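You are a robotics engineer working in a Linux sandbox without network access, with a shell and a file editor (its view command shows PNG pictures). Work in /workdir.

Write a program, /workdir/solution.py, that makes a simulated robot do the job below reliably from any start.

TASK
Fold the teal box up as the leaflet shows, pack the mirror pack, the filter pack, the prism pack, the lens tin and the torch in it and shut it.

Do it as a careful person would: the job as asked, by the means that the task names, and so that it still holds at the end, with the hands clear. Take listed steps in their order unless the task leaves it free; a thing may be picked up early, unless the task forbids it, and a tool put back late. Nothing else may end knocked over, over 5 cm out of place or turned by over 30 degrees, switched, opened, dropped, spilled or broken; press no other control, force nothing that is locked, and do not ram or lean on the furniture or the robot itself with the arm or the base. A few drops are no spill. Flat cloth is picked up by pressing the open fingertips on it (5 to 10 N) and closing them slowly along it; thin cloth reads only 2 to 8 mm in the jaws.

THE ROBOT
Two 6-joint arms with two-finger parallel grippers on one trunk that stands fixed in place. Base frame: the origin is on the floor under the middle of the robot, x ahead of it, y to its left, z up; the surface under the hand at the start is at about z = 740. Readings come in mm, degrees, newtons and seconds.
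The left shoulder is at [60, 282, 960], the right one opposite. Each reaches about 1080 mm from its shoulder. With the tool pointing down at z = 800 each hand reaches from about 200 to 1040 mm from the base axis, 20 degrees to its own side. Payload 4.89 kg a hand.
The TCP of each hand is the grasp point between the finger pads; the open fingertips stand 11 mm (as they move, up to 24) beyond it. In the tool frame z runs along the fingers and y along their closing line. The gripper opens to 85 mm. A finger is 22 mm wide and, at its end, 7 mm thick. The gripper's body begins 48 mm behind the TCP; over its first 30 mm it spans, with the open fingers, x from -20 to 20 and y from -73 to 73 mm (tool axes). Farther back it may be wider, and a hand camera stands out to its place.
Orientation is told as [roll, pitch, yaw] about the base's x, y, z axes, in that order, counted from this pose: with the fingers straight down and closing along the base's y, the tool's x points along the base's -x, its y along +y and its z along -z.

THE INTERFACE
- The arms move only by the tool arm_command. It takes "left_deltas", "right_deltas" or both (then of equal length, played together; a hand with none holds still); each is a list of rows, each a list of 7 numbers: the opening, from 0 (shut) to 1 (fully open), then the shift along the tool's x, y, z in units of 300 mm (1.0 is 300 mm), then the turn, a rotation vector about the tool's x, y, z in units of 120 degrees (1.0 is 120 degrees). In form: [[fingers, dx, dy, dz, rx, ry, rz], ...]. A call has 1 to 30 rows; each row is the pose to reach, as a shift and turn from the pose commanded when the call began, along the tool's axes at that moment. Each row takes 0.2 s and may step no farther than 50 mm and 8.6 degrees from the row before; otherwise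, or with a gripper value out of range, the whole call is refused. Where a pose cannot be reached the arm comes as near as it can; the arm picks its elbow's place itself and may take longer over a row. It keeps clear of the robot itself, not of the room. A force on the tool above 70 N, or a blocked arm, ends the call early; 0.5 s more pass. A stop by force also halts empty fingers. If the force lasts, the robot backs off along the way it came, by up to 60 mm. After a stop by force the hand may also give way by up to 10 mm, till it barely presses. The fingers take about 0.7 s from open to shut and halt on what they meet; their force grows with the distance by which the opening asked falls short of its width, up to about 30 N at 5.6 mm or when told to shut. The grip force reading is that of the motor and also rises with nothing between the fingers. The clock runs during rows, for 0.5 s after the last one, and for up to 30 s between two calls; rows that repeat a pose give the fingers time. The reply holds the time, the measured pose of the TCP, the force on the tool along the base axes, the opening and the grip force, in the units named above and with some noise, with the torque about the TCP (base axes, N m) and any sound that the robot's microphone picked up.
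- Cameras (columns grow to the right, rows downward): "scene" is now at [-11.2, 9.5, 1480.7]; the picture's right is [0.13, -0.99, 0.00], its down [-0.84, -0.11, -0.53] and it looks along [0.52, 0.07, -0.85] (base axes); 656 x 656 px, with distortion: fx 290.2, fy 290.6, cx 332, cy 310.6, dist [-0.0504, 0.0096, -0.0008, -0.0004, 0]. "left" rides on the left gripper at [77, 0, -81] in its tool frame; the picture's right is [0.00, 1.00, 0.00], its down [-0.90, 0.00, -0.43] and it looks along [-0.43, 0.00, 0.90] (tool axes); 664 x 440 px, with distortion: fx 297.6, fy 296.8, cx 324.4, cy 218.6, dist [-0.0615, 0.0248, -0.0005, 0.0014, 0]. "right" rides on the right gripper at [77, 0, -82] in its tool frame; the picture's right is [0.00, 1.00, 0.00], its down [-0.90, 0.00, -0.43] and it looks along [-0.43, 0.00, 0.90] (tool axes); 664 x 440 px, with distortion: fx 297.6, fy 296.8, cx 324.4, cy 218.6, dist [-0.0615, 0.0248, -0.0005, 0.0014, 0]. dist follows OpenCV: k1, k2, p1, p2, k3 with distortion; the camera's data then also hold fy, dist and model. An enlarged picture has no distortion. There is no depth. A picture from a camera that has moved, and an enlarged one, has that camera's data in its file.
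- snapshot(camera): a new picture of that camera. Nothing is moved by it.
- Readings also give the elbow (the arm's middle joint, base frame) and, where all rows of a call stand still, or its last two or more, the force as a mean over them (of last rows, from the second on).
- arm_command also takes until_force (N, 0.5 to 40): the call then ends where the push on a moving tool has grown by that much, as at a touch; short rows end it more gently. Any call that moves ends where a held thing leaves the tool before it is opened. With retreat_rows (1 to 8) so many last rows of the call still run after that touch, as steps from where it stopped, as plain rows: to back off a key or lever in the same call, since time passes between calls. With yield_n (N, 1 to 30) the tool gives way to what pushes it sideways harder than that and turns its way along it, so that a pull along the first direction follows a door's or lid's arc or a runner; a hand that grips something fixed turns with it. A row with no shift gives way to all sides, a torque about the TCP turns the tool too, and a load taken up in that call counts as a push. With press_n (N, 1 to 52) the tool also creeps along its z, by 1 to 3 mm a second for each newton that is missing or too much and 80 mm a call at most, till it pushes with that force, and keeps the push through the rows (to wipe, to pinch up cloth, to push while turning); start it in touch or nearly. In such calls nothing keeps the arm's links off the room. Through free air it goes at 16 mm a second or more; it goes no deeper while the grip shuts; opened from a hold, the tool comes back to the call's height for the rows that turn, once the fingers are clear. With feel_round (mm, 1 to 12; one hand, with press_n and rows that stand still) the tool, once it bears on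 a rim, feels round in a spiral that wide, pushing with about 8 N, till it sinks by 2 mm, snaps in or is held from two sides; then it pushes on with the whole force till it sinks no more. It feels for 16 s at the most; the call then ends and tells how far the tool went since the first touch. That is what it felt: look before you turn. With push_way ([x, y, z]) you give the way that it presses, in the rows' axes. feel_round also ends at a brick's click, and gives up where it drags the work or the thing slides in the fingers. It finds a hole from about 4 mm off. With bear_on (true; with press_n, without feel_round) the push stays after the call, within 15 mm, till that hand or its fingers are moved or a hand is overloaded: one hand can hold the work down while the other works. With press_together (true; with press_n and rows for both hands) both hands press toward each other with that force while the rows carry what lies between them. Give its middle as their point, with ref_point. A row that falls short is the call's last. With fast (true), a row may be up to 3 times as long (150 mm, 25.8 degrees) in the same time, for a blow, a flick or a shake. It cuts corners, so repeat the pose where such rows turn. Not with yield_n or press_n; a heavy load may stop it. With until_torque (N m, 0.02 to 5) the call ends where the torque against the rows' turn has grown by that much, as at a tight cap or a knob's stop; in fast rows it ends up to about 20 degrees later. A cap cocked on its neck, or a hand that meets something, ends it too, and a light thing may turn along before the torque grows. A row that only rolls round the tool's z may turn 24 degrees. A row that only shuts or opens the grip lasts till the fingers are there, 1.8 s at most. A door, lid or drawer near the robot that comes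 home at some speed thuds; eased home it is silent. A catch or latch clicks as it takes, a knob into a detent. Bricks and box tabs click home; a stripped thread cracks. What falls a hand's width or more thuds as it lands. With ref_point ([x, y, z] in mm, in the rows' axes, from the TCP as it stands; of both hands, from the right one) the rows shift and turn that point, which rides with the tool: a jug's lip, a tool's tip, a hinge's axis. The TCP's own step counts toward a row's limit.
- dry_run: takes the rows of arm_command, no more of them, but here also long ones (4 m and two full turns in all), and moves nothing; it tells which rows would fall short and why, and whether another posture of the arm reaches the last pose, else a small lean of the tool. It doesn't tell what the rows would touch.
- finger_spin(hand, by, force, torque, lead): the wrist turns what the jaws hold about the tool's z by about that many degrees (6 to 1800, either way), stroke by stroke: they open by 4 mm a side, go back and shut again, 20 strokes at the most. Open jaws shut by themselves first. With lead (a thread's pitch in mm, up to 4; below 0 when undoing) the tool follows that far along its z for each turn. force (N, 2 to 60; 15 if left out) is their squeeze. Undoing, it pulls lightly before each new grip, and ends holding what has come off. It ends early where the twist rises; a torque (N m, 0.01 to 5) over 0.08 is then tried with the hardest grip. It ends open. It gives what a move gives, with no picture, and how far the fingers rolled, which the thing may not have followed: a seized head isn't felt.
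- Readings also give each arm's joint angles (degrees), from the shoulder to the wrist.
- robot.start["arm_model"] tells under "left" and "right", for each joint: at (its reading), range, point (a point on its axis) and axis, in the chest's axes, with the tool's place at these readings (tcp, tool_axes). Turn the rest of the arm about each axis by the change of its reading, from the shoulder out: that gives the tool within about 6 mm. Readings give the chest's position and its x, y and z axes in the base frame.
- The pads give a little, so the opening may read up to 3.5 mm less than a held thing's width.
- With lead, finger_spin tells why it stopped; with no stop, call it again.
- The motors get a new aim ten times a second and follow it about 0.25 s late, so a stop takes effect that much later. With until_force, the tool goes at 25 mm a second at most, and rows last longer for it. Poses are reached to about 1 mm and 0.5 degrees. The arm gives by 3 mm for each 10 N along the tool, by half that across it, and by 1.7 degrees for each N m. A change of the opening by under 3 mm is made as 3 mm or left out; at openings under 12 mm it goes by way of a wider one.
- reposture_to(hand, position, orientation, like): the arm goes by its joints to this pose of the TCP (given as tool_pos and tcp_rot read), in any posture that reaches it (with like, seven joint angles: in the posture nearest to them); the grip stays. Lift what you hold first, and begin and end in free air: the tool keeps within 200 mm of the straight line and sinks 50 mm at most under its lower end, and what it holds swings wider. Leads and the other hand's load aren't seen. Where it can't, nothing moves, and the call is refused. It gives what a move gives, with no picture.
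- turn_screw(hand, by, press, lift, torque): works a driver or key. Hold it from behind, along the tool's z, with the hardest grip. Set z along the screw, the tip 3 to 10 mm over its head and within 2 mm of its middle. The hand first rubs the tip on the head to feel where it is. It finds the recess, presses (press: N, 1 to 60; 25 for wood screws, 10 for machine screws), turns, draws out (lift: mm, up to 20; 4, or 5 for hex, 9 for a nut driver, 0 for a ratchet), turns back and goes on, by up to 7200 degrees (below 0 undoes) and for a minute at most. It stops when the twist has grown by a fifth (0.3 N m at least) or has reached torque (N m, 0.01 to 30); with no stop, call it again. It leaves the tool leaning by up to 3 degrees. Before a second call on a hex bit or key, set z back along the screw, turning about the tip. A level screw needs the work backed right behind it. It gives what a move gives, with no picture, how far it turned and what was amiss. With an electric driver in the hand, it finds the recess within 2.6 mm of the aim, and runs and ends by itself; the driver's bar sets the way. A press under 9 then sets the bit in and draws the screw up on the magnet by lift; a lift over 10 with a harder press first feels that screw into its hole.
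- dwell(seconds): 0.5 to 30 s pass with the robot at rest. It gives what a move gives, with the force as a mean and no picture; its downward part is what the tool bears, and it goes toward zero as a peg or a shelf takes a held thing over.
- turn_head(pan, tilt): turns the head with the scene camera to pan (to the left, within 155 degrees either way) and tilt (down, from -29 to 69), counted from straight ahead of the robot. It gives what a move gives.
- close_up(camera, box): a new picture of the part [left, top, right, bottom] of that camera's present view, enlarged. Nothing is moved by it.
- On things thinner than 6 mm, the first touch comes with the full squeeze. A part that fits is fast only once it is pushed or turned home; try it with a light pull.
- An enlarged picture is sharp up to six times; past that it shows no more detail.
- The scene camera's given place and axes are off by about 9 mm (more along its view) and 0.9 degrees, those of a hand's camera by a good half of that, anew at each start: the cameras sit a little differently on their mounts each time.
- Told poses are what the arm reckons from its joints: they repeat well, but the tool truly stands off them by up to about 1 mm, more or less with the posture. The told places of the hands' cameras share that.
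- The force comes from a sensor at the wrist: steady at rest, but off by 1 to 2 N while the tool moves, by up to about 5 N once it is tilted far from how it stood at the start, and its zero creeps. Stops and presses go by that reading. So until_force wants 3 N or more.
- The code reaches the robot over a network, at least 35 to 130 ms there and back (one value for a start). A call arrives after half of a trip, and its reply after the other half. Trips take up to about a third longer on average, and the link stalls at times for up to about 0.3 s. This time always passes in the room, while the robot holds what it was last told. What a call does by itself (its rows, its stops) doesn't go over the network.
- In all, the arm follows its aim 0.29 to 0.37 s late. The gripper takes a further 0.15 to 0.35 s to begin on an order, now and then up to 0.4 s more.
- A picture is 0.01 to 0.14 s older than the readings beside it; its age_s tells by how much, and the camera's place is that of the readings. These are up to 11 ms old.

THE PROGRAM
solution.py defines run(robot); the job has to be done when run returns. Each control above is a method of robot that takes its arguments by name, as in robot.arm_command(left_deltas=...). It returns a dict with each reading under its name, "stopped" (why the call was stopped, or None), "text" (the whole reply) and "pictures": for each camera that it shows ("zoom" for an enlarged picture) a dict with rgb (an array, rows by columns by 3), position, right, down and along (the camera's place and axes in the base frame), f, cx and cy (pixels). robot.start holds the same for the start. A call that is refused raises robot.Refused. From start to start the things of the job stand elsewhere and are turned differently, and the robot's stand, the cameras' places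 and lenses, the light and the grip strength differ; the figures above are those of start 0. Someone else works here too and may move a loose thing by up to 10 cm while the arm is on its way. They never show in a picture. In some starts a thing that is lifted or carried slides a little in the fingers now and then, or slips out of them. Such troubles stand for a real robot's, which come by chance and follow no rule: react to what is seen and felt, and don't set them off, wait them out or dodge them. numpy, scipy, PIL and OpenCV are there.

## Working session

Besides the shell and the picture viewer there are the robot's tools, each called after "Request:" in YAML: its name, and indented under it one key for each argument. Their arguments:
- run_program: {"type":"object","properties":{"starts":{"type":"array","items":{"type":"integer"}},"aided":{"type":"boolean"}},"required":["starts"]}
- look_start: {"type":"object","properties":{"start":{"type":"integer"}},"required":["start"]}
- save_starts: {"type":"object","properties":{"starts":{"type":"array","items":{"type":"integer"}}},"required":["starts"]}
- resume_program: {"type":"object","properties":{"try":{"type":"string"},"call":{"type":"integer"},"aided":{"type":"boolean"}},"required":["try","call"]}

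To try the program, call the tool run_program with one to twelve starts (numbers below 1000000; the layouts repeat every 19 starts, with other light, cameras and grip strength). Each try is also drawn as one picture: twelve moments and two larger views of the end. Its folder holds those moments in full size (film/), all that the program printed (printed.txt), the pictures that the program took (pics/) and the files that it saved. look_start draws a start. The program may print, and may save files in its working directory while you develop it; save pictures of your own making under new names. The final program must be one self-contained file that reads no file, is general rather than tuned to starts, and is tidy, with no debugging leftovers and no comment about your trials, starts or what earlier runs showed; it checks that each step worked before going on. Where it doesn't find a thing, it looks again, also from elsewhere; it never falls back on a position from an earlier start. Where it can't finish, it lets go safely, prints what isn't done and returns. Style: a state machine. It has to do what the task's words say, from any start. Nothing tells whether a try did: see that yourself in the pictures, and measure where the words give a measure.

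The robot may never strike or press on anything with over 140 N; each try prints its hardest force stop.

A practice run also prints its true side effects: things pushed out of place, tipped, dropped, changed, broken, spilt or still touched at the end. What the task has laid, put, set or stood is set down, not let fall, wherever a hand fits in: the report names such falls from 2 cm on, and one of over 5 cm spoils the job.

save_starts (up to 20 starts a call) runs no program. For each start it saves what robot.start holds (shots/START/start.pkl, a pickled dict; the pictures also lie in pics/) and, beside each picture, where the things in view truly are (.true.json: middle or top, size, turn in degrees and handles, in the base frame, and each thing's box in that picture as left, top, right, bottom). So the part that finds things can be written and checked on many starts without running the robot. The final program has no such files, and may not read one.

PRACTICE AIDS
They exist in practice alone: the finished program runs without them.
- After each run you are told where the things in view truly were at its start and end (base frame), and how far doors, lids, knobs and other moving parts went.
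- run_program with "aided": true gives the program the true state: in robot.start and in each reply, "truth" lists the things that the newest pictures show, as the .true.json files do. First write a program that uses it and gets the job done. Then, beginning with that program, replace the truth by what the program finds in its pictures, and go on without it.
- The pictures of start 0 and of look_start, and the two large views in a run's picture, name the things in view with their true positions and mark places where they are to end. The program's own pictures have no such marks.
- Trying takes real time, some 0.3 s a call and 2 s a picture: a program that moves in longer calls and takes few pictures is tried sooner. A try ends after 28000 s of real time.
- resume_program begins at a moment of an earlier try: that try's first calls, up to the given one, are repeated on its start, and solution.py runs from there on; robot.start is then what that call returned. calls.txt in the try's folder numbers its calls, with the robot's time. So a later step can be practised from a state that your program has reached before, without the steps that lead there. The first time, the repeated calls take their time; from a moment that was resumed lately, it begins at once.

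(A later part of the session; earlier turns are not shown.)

```bash
cd /workdir && cat dev/final/30_goods.py dev/final/40_arms.py dev/final/50_poses.py
```

```text
# ---------------------------------------------------------------------------- seeing the goods

TRAY = TABLE + 4

# A good's size, its colour (hue, spread of hue, least saturation; none for the tin) and its spot in the box.
Good = namedtuple("Good", "length width height colour spot")
GOODS = {
    "mirror pack": Good(55, 40, 18, (218, 17, 0.30), (52, 35)),
    "filter pack": Good(50, 36, 17, (53, 10, 0.35), (-43, 37)),
    "prism pack": Good(56, 26, 22, (135, 22, 0.20), (4, -4)),
    "lens tin": Good(46, 46, 19, None, (55, -33)),
    "torch": Good(62, 26, 18, (358, 14, 0.30), (-39, -40)),
}

# The middle of the face that a good rests on, the heading of its length and the good as it lies.
Sighting = namedtuple("Sighting", "middle heading good")
WAYS = np.column_stack(cos_sin(np.arange(0, 360, 10)))


def find_good(view, good, near, reach):
    """Where a good is, on the level and within reach of a point; None where the view doesn't show it."""
    on_its_side = good._replace(width=good.height, height=good.width)
    for good in (good, on_its_side) if good.colour else (good,):
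        steps = np.arange(-reach - good.length, reach + good.length + 1.0)
        grid = np.stack(np.broadcast_arrays(near[0] + steps, near[1] + steps[:, None], near[2] + good.height), -1)
        picture = cv2.cvtColor(sample(view.rgb, view.project(grid)) / 255, cv2.COLOR_RGB2HSV)
        found = find_pack(picture, good, view.position - grid[0, 0]) if good.colour else find_tin(picture, good)
        if found:
            return Sighting(grid[0, 0] + vec(found[0], found[1], -good.height), found[2], good)
    return None


def resting_point(view, sighting):
    """The point under a good, on the table where there is wood round it and else on the tray."""
    ring = sighting.middle + np.column_stack([WAYS, np.zeros(len(WAYS))]) * 0.6 * sighting.good.length
    return vec(*sighting.middle[:2], TABLE if sample(view.wood, view.project(ring)).mean() > 0.4 else TRAY)


def find_pack(picture, good, eye):
    """The coloured patch of a top view, if any, whose hull is that of the pack seen from the eye."""
    hue, spread, least = good.colour
    mask = (np.abs(wrap(picture[..., 0] - hue)) < spread) & (picture[..., 1] > least) & (picture[..., 2] > 0.12)
    mask = cv2.morphologyEx(mask.astype(np.uint8), cv2.MORPH_CLOSE, np.ones((3, 3)))
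    mask = cv2.morphologyEx(mask, cv2.MORPH_OPEN, np.ones((3, 3)))
    corners = np.array(list(itertools.product((-0.5, 0.5), repeat=2))) * (good.length, good.width)

    def misfit(place, extent):
        top = place[:2] + corners @ turn(Z, place[2])[:2, :2].T
        foot = top + (eye[:2] - top) * good.height / (eye[2] + good.height)
        error = (np.vstack([top, foot]) @ WAYS.T).max(0) - extent
        return error - 0.5 * error.mean()

    fits = []
    for contour in cv2.findContours(mask, cv2.RETR_EXTERNAL, cv2.CHAIN_APPROX_SIMPLE)[0]:
        hull = cv2.convexHull(contour)
        if 0.6 < cv2.contourArea(hull) / (good.length * good.width) < 2.5:
            extent = (hull[:, 0] @ WAYS.T).max(0)
            fits += [least_squares(misfit, [*hull[:, 0].mean(0), heading], args=(extent,))
                     for heading in (0, 45, 90, 135)]
    best = min(fits, key=lambda result: result.cost, default=None)
    return tuple(best.x) if best and np.sqrt(np.mean(best.fun ** 2)) < 2.5 else None


def rim_match(light, diameter):
    """For each point of a top view, how much of a rim runs round it."""
    slope = np.stack(np.gradient(light)[::-1], -1)
    rim = np.zeros_like(light)
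    for x, y in WAYS:
        across = np.abs(slope @ np.float32([x, y])) - 1.5 * np.abs(slope @ np.float32([-y, x]))
        across = np.clip(across / 0.03, -0.3, 1)
        for radius in diameter / 2 - vec(0.5, 1.5, 2.5, 3.5):
            shift = np.float32([[1, 0, -radius * x], [0, 1, -radius * y]])
            rim += cv2.warpAffine(across, shift, light.shape) / (4 * len(WAYS))
    return np.maximum(cv2.GaussianBlur(rim, (0, 0), 0.7), 0)


def label_match(light):
    """For each point of a top view, how well the ink round it agrees with the two lines on the tin's label."""
    ink = cv2.GaussianBlur(cv2.morphologyEx(light, cv2.MORPH_BLACKHAT, np.ones((9, 9))), (0, 0), 1.2)
    y, x = np.mgrid[-17:18, -17:18]
    disc = np.hypot(x, y) < 17.5
    mean, square = (cv2.filter2D(ink ** power, -1, disc / disc.sum()) for power in (1, 2))
    best = 0
    for c, s in WAYS[:len(WAYS) // 2]:
        lines = (np.abs(x * c + y * s) < 12.5) & (np.abs(np.abs(y * c - x * s) - 4.7) < 3)
        pattern = disc * (lines - lines[disc].mean()) / (lines[disc].std() * disc.sum())
        best = np.maximum(best, cv2.filter2D(ink, -1, pattern))
    return best / np.sqrt(np.abs(square - mean ** 2) + 1e-5)


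def find_tin(picture, good):
    """The place in a top view, if any, where a rim runs all round a colourless, labelled lid."""
    light = cv2.GaussianBlur(np.log(picture[..., 2] + 0.05), (0, 0), 0.8)
    plain = cv2.blur(((picture[..., 1] < 0.3) & (picture[..., 2] > 0.15)).astype(np.float32), (29, 29))
    score = rim_match(light, good.width) * label_match(light) * (plain > 0.7)
    row, column = np.unravel_index(score.argmax(), score.shape)
    return (column, row, None) if score.max() > 0.27 else None


# ---------------------------------------------------------------------------- moving the hands

TIP = 24.0
OPEN = 85.0
HALF_FINGER = 11.0
FINGER_SPAN = 92.0
GIVE = 0.4
DOWN = np.diag([-1.0, 1.0, -1.0])

Pose = namedtuple("Pose", "tip axes opening")


class Trouble(Exception):
    """A step did not go as it should."""


def setback(opening):
    """How far the fingertips draw back from their shut place as they open."""
    return 57 * (0.995 - np.sqrt(1 - (opening / 114 - 0.101) ** 2))


def fingers_at(point, axes, opening):
    """The pose whose opened fingertips lie to both sides of a point."""
    return Pose(point + axes[:, 2] * setback(opening), axes, opening)


def upright(yaw, lean=0.0, toward=0.0):
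    """Tool axes with the fingers down and the hand leaning toward a heading."""
    return turn(turn(Z, toward) @ Y, lean) @ turn(Z, yaw) @ DOWN


def shifted(pose, shift):
    return pose._replace(tip=pose.tip + shift)


def backed(pose, distance):
    return shifted(pose, -distance * pose.axes[:, 2])


def at_height(pose, z):
    return pose._replace(tip=vec(pose.tip[0], pose.tip[1], z))


def between(a, b, part):
    return Pose(a.tip + part * (b.tip - a.tip), a.axes @ rotation(part * rotation_vector(a.axes.T @ b.axes)), b.opening)


def from_shoulder(hand, point):
    return point[:2] - (60.0, 420.0 * SIGN[hand])


def bearing(hand, point):
    """The tool's yaw over a point when the wrist is in the middle of its range."""
    x, y = from_shoulder(hand, point)
    return np.degrees(np.arctan2(y, x) + SIGN[hand] * np.arcsin(min(1, 133 / np.hypot(x, y))))


def wrist_yaw(hand, pose):
    """The tool's yaw, counted on from the middle of the wrist's range."""
    q = pose.axes @ DOWN
    middle = bearing(hand, pose.tip)
    return middle + wrap(np.degrees(np.arctan2(q[1, 0] - q[0, 1], q[0, 0] + q[1, 1])) - middle)


def route(hand, start, goal, height):
    """The way to a pose at a height, with the wrist turning inside its range."""
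    ends = [at_height(pose, max(height, pose.tip[2])) for pose in (start, goal)]
    yaws = [wrist_yaw(hand, pose) for pose in ends]
    middle = between(*(pose._replace(axes=turn(Z, -yaw) @ pose.axes) for pose, yaw in zip(ends, yaws)), 0.5)
    return [ends[0], middle._replace(axes=turn(Z, np.mean(yaws)) @ middle.axes), ends[1], goal]


class Arms:
    """Moves the hands through poses of the base frame and keeps what is commanded and what was read."""

    def __init__(self, robot):
        self.robot, self.reading = robot, robot.start
        self.pose = {hand: self.measured(hand) for hand in HANDS}
        self.clicks = 0

    def measured(self, hand):
        axes = Rotation.from_euler("xyz", self.reading[f"{hand}_tcp_rot"], degrees=True).as_matrix() @ DOWN
        return Pose(self.reading[f"{hand}_tool_pos"] + TIP * axes[:, 2], axes, min(OPEN, self.opening(hand)))

    def opening(self, hand):
        return self.reading[f"{hand}_opening"]

    def force(self, hand):
        return vec(*self.reading[f"{hand}_wrist_force"])

    def note(self, reply):
        self.reading = reply
        self.clicks += sum(line.count("click") for line in reply["text"].splitlines() if "heard" in line)
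        return reply

    def resync(self, hand):
        self.pose[hand] = self.measured(hand)._replace(opening=self.pose[hand].opening)

    def deltas(self, rows):
        def row(start, pose):
            shift = start.axes.T @ (backed(pose, TIP).tip - backed(start, TIP).tip) / 300
            return [float(n) for n in (pose.opening / OPEN, *shift, *rotation_vector(start.axes.T @ pose.axes) / 120)]

        return {f"{hand}_deltas": [row(self.pose[hand], pose) for pose in poses] for hand, poses in rows.items()}

    def rows(self, ways, step, swing):
        """The ways, cut into rows of at most a step and a swing, the hands in time with each other."""
        rows = {hand: [self.pose[hand]] for hand in ways}
        for goals in zip(*ways.values()):
            legs = [(poses[-1], goal) for poses, goal in zip(rows.values(), goals)]
            size = max(max(np.linalg.norm(b.tip - a.tip) / step,
                           np.linalg.norm(rotation_vector(a.axes.T @ b.axes)) / swing) for a, b in legs)
            count = max(1, int(np.ceil(size - 0.01)))
            for poses, (a, b) in zip(rows.values(), legs):
                poses += [between(a, b, (k + 1) / count) for k in range(count)]
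        return {hand: poses[1:] for hand, poses in rows.items()}

    def move(self, ways, step=40.0, swing=8.0, rest=0):
        """Take each hand along its way; a stop because the fingers lost touch with something is passed over."""
        rows = self.rows({hand: way + way[-1:] * rest for hand, way in ways.items()}, step, swing)
        stops = 0
        while any(rows.values()):
            part = {hand: poses[:20] for hand, poses in rows.items()}
            reply = self.note(self.robot.arm_command(**self.deltas(part)))
            stop = reply["stopped"]
            if not stop and "out of reach" not in reply["text"]:
                self.pose.update({hand: poses[-1] for hand, poses in part.items()})
                rows = {hand: poses[20:] for hand, poses in rows.items()}
                continue
            for hand in HANDS if stop else ways:
                self.resync(hand)
            stops += 1
            if "left the tool" not in (stop or "") or stops > 5:
                raise Trouble(stop or "a pose is out of reach")
            done = int(re.search(r"row (\d+)|$", stop).group(1) or 0)
            rows = self.rows({hand: poses[done:] or poses[-1:] for hand, poses in rows.items()}, step, swing)

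    def touch(self, hand, goal, force=3.0):
        """Go straight toward a pose till something is felt; tells whether it was."""
        start = self.pose[hand]
        rows = self.rows({hand: [goal]}, max(4.0, np.linalg.norm(goal.tip - start.tip) / 29), 8.0)
        stop = self.note(self.robot.arm_command(**self.deltas(rows), until_force=force))["stopped"]
        way = goal.tip - start.tip
        self.pose[hand] = between(start, goal, (self.measured(hand).tip - start.tip) @ way / (way @ way) if stop else 1)
        if stop and "as was asked" not in stop:
            self.resync(hand)
            raise Trouble(stop)
        return bool(stop)

    def bear_down(self, hand, force):
        """Press straight down with a force, and keep pressing till the hand is moved."""
        down = [float(n) for n in -self.pose[hand].axes[2]]
        rows = self.deltas({hand: [self.pose[hand]] * 3})
        self.note(self.robot.arm_command(**rows, press_n=force, bear_on=True, push_way=down))

    def grip(self, hand, opening):
        self.move({hand: [self.pose[hand]._replace(opening=opening)]}, rest=1)
        return self.opening(hand)

    def rise(self, hand, height):
        """Lift a hand straight up out of touch, and take up its pose afresh if it has strayed from the commanded."""
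        if self.pose[hand].tip[2] < height - 1:
            clear = at_height(self.pose[hand], min(height, self.pose[hand].tip[2] + 25))
            self.move({hand: [between(self.pose[hand], clear, 0.5), clear, at_height(clear, height)]}, rest=1)
        if np.linalg.norm(self.measured(hand).tip - self.pose[hand].tip) > 2.5:
            self.resync(hand)

    def travel(self, hand, goal, height):
        self.rise(hand, height)
        self.move({hand: route(hand, self.pose[hand], goal, height)[1:]}, step=45, rest=1)

    def can_reach(self, ways):
        return "short" not in self.robot.dry_run(**self.deltas(ways))["text"]

    def wait(self, seconds):
        self.note(self.robot.dwell(seconds=seconds))


# ---------------------------------------------------------------------------- poses in the box frame

def placed(box, pose):
    """A pose of the box frame in the base frame."""
    return Pose(box.to_base(pose.tip), box.axes @ pose.axes, pose.opening)


def holding_pose(u, v, toward, lean):
    """The shut fingertips on the box's floor, the hand leaning out of the other's way."""
    return Pose(vec(u, v, CARD + HALF_FINGER * cos_sin(lean)[1]), upright(toward + 180, lean, toward), 0.0)


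class Crease(namedtuple("Crease", "point out length camera_side")):
    """A crease of the flat blank, on whose panel the open hand works with the narrow faces of both fingers."""

    def pose(self, first, second=None):
        """The fingertips at these (distance, height) from the crease."""
        first, second = (self.out * distance + Z * height for distance, height in (first, second or first))
        y = -self.camera_side * unit(FINGER_SPAN * np.cross(Z, self.out) + first - second)
        x = unit(np.cross(Z, y))
        middle = self.point + (first + second) / 2 + self.out * HALF_FINGER
        return fingers_at(middle, np.column_stack([x, y, np.cross(x, y)]), OPEN)

    def under(self, angle, radius, drop):
        """The fingertips under the panel's edge as it swings up."""
        c, s = cos_sin(angle)
        return self.pose((radius * c + s * CARD / 2, radius * s - drop))

    def over(self, angle, radius, height=0.0):
        """The fingertips on the outside of a panel that is bent past the upright about a crease at a height."""
        c, s = cos_sin(angle)
        return self.pose((radius * c + s * CARD / 2, height + radius * s + (1 - c) * CARD / 2))


def side_crease(side, u=0.0):
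    return Crease(vec(u, SIGN[side] * HALF_WIDTH, 0), SIGN[side] * Y, 48.3, 1)


FRONT_CREASE = Crease(-HALF_LENGTH * X, -X, FRONT_EDGE - HALF_LENGTH, 1)
LID_CREASE = Crease(LID_HINGE * X, X, FLAP_EDGE - LID_HINGE, -1)


def ear_pose(side, end, angle, last):
    """The shut fingers behind an ear of a raised side, turned as they are to be at the last angle."""
    def way(angle):
        c, s = cos_sin(angle)
        return vec(end * c, -SIGN[side] * s, 0)

    push, normal = way(last + 90), way(angle + 90)
    axes = axes_from(-push, 0.09 * push - Z)
    thickness = HALF_FINGER * abs(axes[:, 0] @ normal) + 13 * abs(axes[:, 1] @ normal) + CARD / 2
    return Pose(vec(end * EAR_HINGE, SIGN[side] * 87.5, 15) + 42 * way(angle) - thickness * normal, axes, 0.0)


# The inner pad's u, the fingertips' w and the opening that roll the inner wall down.  The finger first
# presses close to the creases, so that the wall top bends over the ears before the inner wall gives.
ROLL = [(-100, 82, 60), (-70, 70, 52), (-72, 54, 48), (-72, 41, 44), (-72, 41, 33), (-72, 40, 24), (-65, 35, 29),
        (-60, 29, 34), (-61, 20, 32), (-65, 13, 28), (-70, 10, 23), (-75, 10, 18), (-80, 10, 13)]


def astride_pose(u, w, opening):
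    """The fingers astride the front wall, the inner one's pad at u."""
    return fingers_at(vec(u - opening / 2, -10, w), upright(90), opening)


def lid_frame(wall, lid):
    """The middle of the lid's crease, the way along the lid and the way off its inner face."""
    c, s = cos_sin(wall)
    crease = vec(HALF_LENGTH + WALL * c, 0, CARD / 2 + WALL * s)
    c, s = cos_sin(wall + lid)
    return crease, vec(c, 0, s), vec(-s, 0, c)


def wing_pinch(side, wall, lid, angle, opening, slant):
    """A wing at an angle between the pads, the hand slanting toward the lid's free end."""
    crease, along, inward = lid_frame(wall, lid)
    out = vec(*cos_sin(angle)) @ (SIGN[side] * Y, inward)
    c, s = cos_sin(slant)
    tip = crease + 120 * along + SIGN[side] * WING_HINGE * Y + (14 + HALF_FINGER * s) * out
    return Pose(tip, axes_from(out, -c * out - s * along), opening)


def flap_pinch(wall, lid, angle, opening):
    """The flap at an angle between the pads, the hand slanting to the left."""
    crease, along, inward = lid_frame(wall, lid)
    out = vec(*cos_sin(angle)) @ (along, inward)
    c, s = cos_sin(35)
    return Pose(crease + LID_LENGTH * along + 20 * Y + (14 + HALF_FINGER * s) * out,
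                axes_from(Y, -c * out - s * Y), opening)


def corner_pose(crease, out, inward, up, angle, depth, slant):
    """One fingertip on the lid's outside and one on that of a tab, which hangs on a crease at an angle."""
    c, s = cos_sin(angle)
    reach = depth * c + s * CARD / 2
    c, s = cos_sin(35)
    opening = (depth + CARD / 2) / s
    across, down = out * c + inward * s, inward * c - out * s
    middle = crease + out * (reach - opening * c) - inward * CARD / 2 + across * opening / 2
    c, s = cos_sin(slant)
    return fingers_at(middle - 9 * abs(s) * down, axes_from(up * c + down * s, down * c - up * s), opening)


def wing_corner(side, wall, lid, angle, slant=0.0, place=120.0):
    crease, along, inward = lid_frame(wall, lid)
    out = SIGN[side] * Y
    return corner_pose(crease + place * along + WING_HINGE * out, out, inward, along, angle, 25, slant)


def flap_corner(wall, lid, angle):
    crease, along, inward = lid_frame(wall, lid)
    return corner_pose(crease + LID_LENGTH * along - 30 * Y, along, inward, -Y, angle, 26, 35)


def back_stop_pose(u, w):
    """The open fingers behind the back wall."""
    return fingers_at(vec(u + 10, -10, w), upright(0, 25, 0), OPEN)
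```

```bash
cd /workdir && sed -n 1,360p dev/final/60_job.py
```

```text
# ---------------------------------------------------------------------------- the job

EARS = [(side, end) for side in ("right", "left") for end in ("front", "back")]
FOLDING_PLACE = (515.0, 288.0)
PACKING_PLACE = (440.0, 290.0)
LOOKOUTS = [(400, -110), (530, -110), (400, 100), (300, -60), (430, -300), (400, 290), (300, 150)]
SETTING_TIME = 10
LEAST_WIDTH = 10


class Job:
    """The robot's skills with the box, and what is known of the box and the goods."""

    def __init__(self, robot):
        self.robot, self.arms = robot, Arms(robot)
        self.mounts = {hand: np.zeros(6) for hand in HANDS}
        self.box, self.expected, self.table_views = None, {}, []
        self.packed, self.astray = set(), {}
        self.misses, self.wrong_sightings = Counter(), Counter()
        self.flap_went_down = False

    # ------------------------------------------------------------------------ moving about the box

    def placed(self, pose):
        return placed(self.box, pose)

    def go(self, hand, *poses, **how):
        self.arms.move({hand: [self.placed(pose) for pose in poses]}, **how)

    def go_both(self, *pairs, **how):
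        self.arms.move({hand: [self.placed(pose) for pose in way] for hand, way in zip(HANDS, zip(*pairs))}, **how)

    def headroom(self):
        return max(self.box.outline_points()[:, 2].max() + 50, TABLE + 110)

    def travel(self, hand, pose, height=None):
        self.arms.travel(hand, self.placed(pose), self.headroom() if height is None else TABLE + height)

    def park(self, hand):
        x, y = (450, 570) if hand == "left" else (440, min(self.box["y"], 290) - 350)
        pose = Pose(vec(x, y, TABLE + 190), upright(bearing(hand, self.box.origin)), OPEN)
        self.arms.travel(hand, pose, self.headroom() if hand == "left" else TABLE + 130)

    def clear_hands(self):
        """Park the right hand; the left one goes first where it is over it."""
        if self.arms.pose["right"].tip[2] < min(TABLE + 100, self.arms.pose["left"].tip[2]):
            self.park("left")
        self.park("right")

    def let_go(self):
        """Free both hands of whatever they pinch or press; a good is set down first."""
        for hand in HANDS:
            pose, width = self.arms.pose[hand], self.arms.opening(hand)
            if pose.opening == 0 and width > LEAST_WIDTH:
                self.arms.touch(hand, at_height(pose, TABLE))
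            if pose.opening == 0 and width > 1.5:
                self.arms.grip(hand, max(30.0, width + 8))
            self.arms.move({hand: [backed(self.arms.pose[hand], 45)]}, step=15, rest=1)
            self.arms.resync(hand)

    # ------------------------------------------------------------------------ looking

    def view(self, camera):
        picture = self.robot.snapshot(camera=camera)["pictures"][camera]
        return View(camera, picture, self.mounts.get(camera, np.zeros(6)))

    def view_from(self, hand, tip, yaw, height=None):
        middle = bearing(hand, tip)
        pose = Pose(tip, upright(middle + np.clip(wrap(yaw - middle), -155, 155)), OPEN)
        self.arms.travel(hand, pose, height or tip[2])
        return self.view(hand)

    def search_table(self, box):
        """Roughly where the box is, by the head's camera; the head turns where it doesn't see it."""
        for pan in (None, 15, 40, -10):
            if pan is not None:
                self.arms.note(self.robot.turn_head(pan=pan, tilt=58))
            found, score = search_place(self.view("scene"), box.changed({"x": 520, "y": 200}), 400, 180)
            if score > 0.55:
                return found
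        raise Trouble("the box is not in sight")

    def find_blank(self):
        """Find the flat blank, and from views of it how the cameras sit on the hands."""
        box = self.box = self.search_table(Box(dict.fromkeys(PLACE + HINGES, 0.0)))
        self.park("right")
        views = [self.view_from("left", box.to_base((75, 0, 290)), box["heading"] - 90)]
        x, y, _ = box.to_base((FLAP_EDGE - FRONT_EDGE) * X)
        guesses = box, box.changed({"x": x, "y": y, "heading": wrap(box["heading"] + 180)})
        box = best_match(views, [fit(views, search_place(views[0], guess, 120, 18)[0]) for guess in guesses], reach=4.0)
        views += [self.view_from("left", box.to_base((150, 0, 200)), box["heading"]),
                  self.view_from("left", box.to_base((0, 0, 220)), box["heading"] + 90)]
        self.park("left")
        middle = box.to_base(50 * X)
        views += [self.view_from("right", middle + (-20, -140, 250), 90),
                  self.view_from("right", middle + (-60, -60, 190), 0),
                  self.view_from("right", box.to_base((-60, -80, 100)), 20)]
        box = fit(views, box, mounts=self.mounts)
        if min(agreement([view], box).mean() for view in views) < 0.7:
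            raise Trouble("the views of the blank don't agree")
        self.box, self.table_views = box, views

    def inspect(self):
        """Clear the hands and measure the box: its place, the creases just worked on and what is in it."""
        self.clear_hands()
        for _ in range(3):
            shape = self.box.to_box(self.box.changed(self.expected).outline_points())
            (front, _, _), (back, _, top) = shape.min(0), shape.max(0)
            height = max(240, top + 60, self.headroom() - TABLE)
            views = [self.view_from("left", self.box.to_base((u, v, height)), self.box["heading"] + yaw)
                     for u, v, yaw in (((front + back) / 2, 25, -90), (front + 115, 0, 0))]
            box = measure(views, self.box, self.expected)
            if agreement(views, box).mean() < 0.6:
                box = measure(views, search_place(views[0], self.box, 130, 42)[0], self.expected)
            if agreement(views, box).mean() >= 0.6:
                self.box, self.expected = box, {}
                self.check_goods(views)
                return
            self.park("left")
            self.box = self.search_table(self.box)
        raise Trouble("the box doesn't look as it should")

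    def confirm(self, hand):
        """Check, from where a hand is about to work, that the box has not been moved."""
        views = [self.view(hand)]
        guesses = self.box, search_place(views[0], self.box, 100, 12)[0]
        box = best_match(views, [fit(views, guess, reaches=(8, 5, 3)) for guess in guesses], reach=3.0)
        if agreement(views, box, reach=3.0).mean() < 0.25 or np.linalg.norm(box.origin - self.box.origin) > 10:
            raise Trouble("the box is not where it was")

    def check_goods(self, views):
        """Note which goods the views show on their spots in the open box, and which lie astray in it."""
        self.astray = {}
        if self.box["flap"] < 50 or self.box["back wall"] > 65:
            return
        for name, view in itertools.product(GOODS, views):
            sighting = find_good(view, GOODS[name], self.box.to_base(CARD * Z), 75)
            if sighting and np.abs(self.box.to_box(sighting.middle)[:2]).max() < 80:
                self.astray[name] = sighting
        for name, sighting in list(self.astray.items()):
            self.packed.discard(name)
            if self.is_on_spot(sighting) or self.misses[name] > 3:
                self.packed.add(name)
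                del self.astray[name]

    def is_on_spot(self, sighting):
        askew = 0 if sighting.heading is None else wrap(sighting.heading - self.box["heading"], 180)
        return np.linalg.norm(self.box.to_box(sighting.middle)[:2] - sighting.good.spot) < 9 and abs(askew) < 20

    # ------------------------------------------------------------------------ moving the box

    def is_at(self, place):
        return np.linalg.norm(self.box.origin[:2] - place) < 10 and abs(self.box["heading"]) < 4

    def finger_room(self, box, crease):
        """How much of the table, where the fingers come down beside a flat panel, is taken."""
        spots = [crease.point + crease.out * (crease.length + d) + np.cross(Z, crease.out) * t
                 for d in range(8, 42, 6) for t in range(-60, 61, 10)]
        return obstructed(self.table_views, box.to_base(spots)).mean()

    def second_side_place(self):
        """The folding place, or one farther left where the right hand would have no room there."""
        def crowding(place):
            return round(self.finger_room(self.box.changed(dict(zip(PLACE, (*place, 0)))), side_crease("right")), 2)

        places = [vec(*FOLDING_PLACE) + vec(-4, 16) * k for k in range(4)]
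        return min(places, key=crowding) if "right" in self.flat_sides() else places[0]

    def sliding_way(self, place, pinch):
        """The box's places on a way to a place that sweeps over least of what else is on the table."""
        start, goal = vec(*(self.box[key] for key in PLACE)), vec(*place, 0)
        shape = self.box.to_box(self.box.outline_points()) * (1.04, 1.08, 0)

        def way(x, y, turned):
            via = vec(*(start + goal)[:2] / 2 + (x, y), start[2] * (1 - turned))
            stations = np.vstack([np.linspace(start, via, 6)[1:], np.linspace(via, goal, 6)[1:]])
            return [self.box.changed(dict(zip(PLACE, station))) for station in stations]

        def cost(via):
            boxes = way(*via)
            nearest = min(np.linalg.norm(from_shoulder("left", box.to_base(pinch.tip))) for box in boxes)
            swept = obstructed(self.table_views, np.array([box.to_base(shape) for box in boxes])).sum()
            return swept + max(0, 320 - nearest) * 10 + np.hypot(*via[:2]) / 20 + 6 * abs(via[2] - 0.5)

        return way(*min(itertools.product((-50, 0, 50), (0, 40, 80), (0.1, 0.5, 0.9)), key=cost))

    def slide_box(self, place):
        """Take the box by a raised side and slide it to a place."""
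        side = "left" if self.box["left side"] > 70 else "right"
        lean = 30 * cos_sin(self.box[f"{side} side"])[0]
        pinch = Pose(vec(40, SIGN[side] * (HALF_WIDTH + 0.5), 18), upright(0), 0.0)
        beside = shifted(pinch, SIGN[side] * lean * Y)._replace(opening=32.0)
        self.travel("left", shifted(beside, 60 * Z))
        self.confirm("left")
        self.go("left", shifted(beside, 40 * Z))
        if self.arms.touch("left", self.placed(beside), 4.0):
            raise Trouble("the fingers don't get astride the side")
        self.go("left", pinch, rest=1)
        if not 1.5 < self.arms.opening("left") < 6:
            raise Trouble("the side is not in the fingers")
        boxes = self.sliding_way(place, pinch)
        self.box = boxes[-1]
        way = [placed(box, shifted(pinch, 2 * Z)) for box in boxes] + [self.placed(pinch)]
        self.arms.move({"left": way}, step=20, swing=5)
        self.arms.grip("left", 32.0)

    # ------------------------------------------------------------------------ folding

    def hold_down(self, holder, hold, force, hover):
        """Pin the floor with one hand and bring the other to hover over its work."""
        worker = OTHER[holder]
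        goals = {holder: shifted(hold, 60 * Z), worker: hover}
        for hand in HANDS:
            self.travel(hand, goals[hand], None if hand == "left" else 130)
        if not self.arms.touch(holder, self.placed(shifted(hold, -6 * Z)), 4.0):
            raise Trouble("the floor of the box is not felt")
        if abs(self.arms.pose[holder].tip[2] - TABLE - hold.tip[2]) > 4:
            raise Trouble("the finger has met something else than the floor")
        self.arms.bear_down(holder, force)
        self.confirm(worker)

    def pry_up(self, hand, crease, angle, push):
        """Get both fingertips under a panel's edge; returns the crease as felt and how far in they are.

        One finger lifts the edge by friction while the other waits on the table, then they change over.
        """
        edge = crease.length
        self.go(hand, crease.pose((edge + 7, 12)))
        if not self.arms.touch(hand, self.placed(crease.pose((edge + 7, -5)))):
            raise Trouble("the table is not felt")
        level = self.arms.pose[hand].tip[2] - self.placed(crease.pose((edge + 7, 0))).tip[2]
        if level > 2.2:
            raise Trouble("the fingers have come down on something")
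        crease = crease._replace(point=crease.point + level * Z)
        near, far = edge - push * GIVE, edge + 4
        if edge * cos_sin(angle)[1] > 5:
            self.go(hand, crease.pose((near, 0.5)), step=3)
            return crease, near
        self.go(hand, crease.pose((edge + 5, -0.4), (edge + 12, 0.8)), step=4, rest=1)
        unloaded = self.arms.force(hand)
        self.go(hand, crease.pose((near, -0.4), (far, 0.8)), step=2, rest=1)
        felt = (self.arms.force(hand) - unloaded) @ self.box.axes @ crease.out
        slack = np.clip((push - felt) * GIVE, -1.5, 2.5)
        near, far = near - slack, far - slack
        self.go(hand, crease.pose((near, -0.4), (far, 0.8)), step=1, rest=1)
        self.go(hand, crease.pose((near, 6), (far, 0.5)), step=1, rest=1)
        for places in (((near, 6), (far, 6)), ((far, 0.5), (near, 0.5))):
            self.go(hand, *(crease.pose(place, (near, 0.5)) for place in places), step=1, swing=1.5, rest=1)
        return crease, near

    def flat_sides(self):
        return [side for side in HANDS if self.box[f"{side} side"] < 72]

    def side_plan(self, lifter, side, u):
        crease = side_crease(side, u)
        return lifter, side, crease, holding_pose(u / 2, -30 * SIGN[side], -90 * SIGN[side], 20)

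    def raise_first_side(self):
        """Raise the side that has room beside it and that the arms reach where the blank lies."""
        plans = [self.side_plan("left" if (self.box.axes @ Y)[1] * SIGN[side] > 0 else "right", side, u)
                 for side in HANDS for u in (0, 28, -28)]

        def cost(plan):
            lifter, _, crease, _ = plan
            reach = np.linalg.norm(from_shoulder(lifter, self.box.to_base(crease.pose((55, 0)).tip)))
            return 20 * self.finger_room(self.box, crease) + abs(crease.point[0]) / 200 + abs(reach - 560) / 1000

        for hand in HANDS:
            self.park(hand)
        for lifter, side, crease, hold in sorted(plans, key=cost):
            poses = {lifter: [crease.pose((55, 130)), crease.pose((62, -5)), crease.over(152, 40)],
                     OTHER[lifter]: [shifted(hold, 60 * Z), hold, hold]}
            ways = {hand: route(hand, self.arms.pose[hand], self.placed(way[0]), TABLE + 130)[1:]
                    + [self.placed(pose) for pose in way[1:]] for hand, way in poses.items()}
            if self.arms.can_reach(ways):
                return self.raise_side(lifter, side, crease, hold)
        raise Trouble("no side of the blank is in reach")

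    def raise_second_side(self):
        side = min(self.flat_sides(), key=lambda side: self.box[f"{side} side"])
        self.raise_side(*self.side_plan(side, side, 0))

    def raise_side(self, hand, side, crease, hold):
        """Lift a side and bend it far past the upright, so that it springs back to stand."""
        self.expected = {f"{side} side": 86, f"{side} front ear": -12, f"{side} back ear": -12}
        self.hold_down(OTHER[hand], hold, 30, crease.pose((55, 130)))
        crease, radius = self.pry_up(hand, crease, self.box[f"{side} side"], 11)
        self.go(hand, *(crease.under(angle, radius, 5.5) for angle in range(10, 51, 5)), crease.pose((12, 30)), step=4)
        self.go(hand, *(crease.over(angle, 40.3) for angle in (*range(90, 147, 8), 152)), step=6, rest=1)
        self.arms.wait(SETTING_TIME)
        self.go(hand, *(crease.over(angle, 40.3) for angle in range(152, 89, -10)),
                crease.pose((15, 38)), crease.pose((30, 42)), crease.pose((30, 90)), step=12)

    def open_ears(self):
        return [(side, end) for side, end in EARS if self.box[f"{side} {end} ear"] < 68]

    def fold_ears(self):
        """Sweep the open ears of one side inward."""
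        hand = self.open_ears()[0][0]
        ends = [end for side, end in self.open_ears() if side == hand]
        self.expected = {f"{hand} side": 84, **{f"{hand} {end} ear": 83 for end in ends}}
        hover = Pose(vec(0, SIGN[hand] * 130, 170), upright(-90 * SIGN[hand]), OPEN)
        self.hold_down(OTHER[hand], holding_pose(0, -30 * SIGN[hand], -90 * SIGN[hand], 20), 25, hover)
        for end in ends:
            way, last = (-1, 137) if end == "front" else (1, 145)
            self.travel(hand, ear_pose(hand, way, -40, last), 75)
            self.go(hand, *(ear_pose(hand, way, a, last) for a in (*range(-24, last, 12), last)), step=10, rest=1)
            self.arms.wait(SETTING_TIME)
            self.go(hand, *(ear_pose(hand, way, a, last) for a in (*range(last, 62, -15), 62)), step=15)
        self.travel(hand, Pose(vec(0, SIGN[hand] * 170, 110), upright(0), 0.0), 75)

    def raise_front_wall(self):
        """Lift the front wall and bend its top over the ears."""
        self.expected = {"front wall": 52, "wall top": 31, "inner wall": 16}
        self.hold_down("left", holding_pose(35, 30, 70, 25), 30, FRONT_CREASE.pose((110, 130)))
        crease, radius = self.pry_up("right", FRONT_CREASE, self.box["front wall"], 8)
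        angles = (6, 10, 14, 18, 22, 28, 34, 40, 50, 60, 70, 80, 90)
        radii = np.interp(angles, (6, 22), (radius, crease.length - 2))
        self.go("right", *(crease.under(a, radius, 6 + a / 12) for a, radius in zip(angles, radii)), step=6)
        self.go("right", *(crease.over(angle, 44, 47.8) for angle in (110, 135, 160, 180)), step=6, rest=1)
        self.arms.wait(SETTING_TIME)
        self.go("right", *(crease.over(angle, 44, 47.8) for angle in (160, 135, 110)),
                crease.pose((10, 90)), crease.pose((55, 85)), crease.pose((65, 120)), step=12)

    def front_stands(self):
        return self.box["front wall"] > 80 and self.box["wall top"] + self.box["inner wall"] > 160

    def front_is_locked(self):
        return self.front_stands() and (self.arms.clicks >= 2 or self.box["wall top"] > 86)

    def roll_front_wall(self):
        """Roll the inner wall down between the fingers, then press its tabs into their slots."""
        self.expected = {"front wall": 89, "wall top": 89, "inner wall": 90}
        self.hold_down("left", holding_pose(35, 30, 70, 25), 35, Pose(vec(-130, -30, 170), upright(90), OPEN))
        if not self.front_stands():
            self.roll_inner_wall()
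        for u, v in ((-87, -10), (-85.5, -48), (-84, -10)):
            top = Pose(vec(u, v, 62), upright(90), 0.0)
            self.go("right", shifted(top, 18 * Z), rest=2)
            self.go("right", top)
            self.go("right", shifted(top, -24 * Z), step=2, rest=3)
            self.arms.rise("right", TABLE + 80)

    def roll_inner_wall(self):
        """The tabs drag on the floor at the end, so the hand helps the fingers by pulling till the wall is shut."""
        self.arms.clicks = 0
        edge = self.box.to_box(self.box.outline_points()[EDGE_PANEL == list(PANELS).index("inner wall")])
        u, _, w = edge[edge[:, 2].argmax()]
        self.go("right", astride_pose(u - 25, 130, 60), astride_pose(u - 25, min(w - 14, 80), 60))
        self.go("right", *(astride_pose(*stage) for stage in ROLL[:2]), step=12, rest=1)
        for stage in ROLL[2:]:
            self.go("right", astride_pose(*stage), step=4, rest=1)
            if self.arms.force("right")[2] > 32:
                raise Trouble("a finger has landed on the front wall")
        for pull in (0, 2, 4, 6, 8, 10):
            self.go("right", astride_pose(-85.5 - pull, 9, 5), step=2, rest=4)
            if self.arms.opening("right") < 11:
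                break
        shut = self.arms.opening("right") < 12.5
        self.go("right", astride_pose(-85.5, 9, 5), step=2)
```

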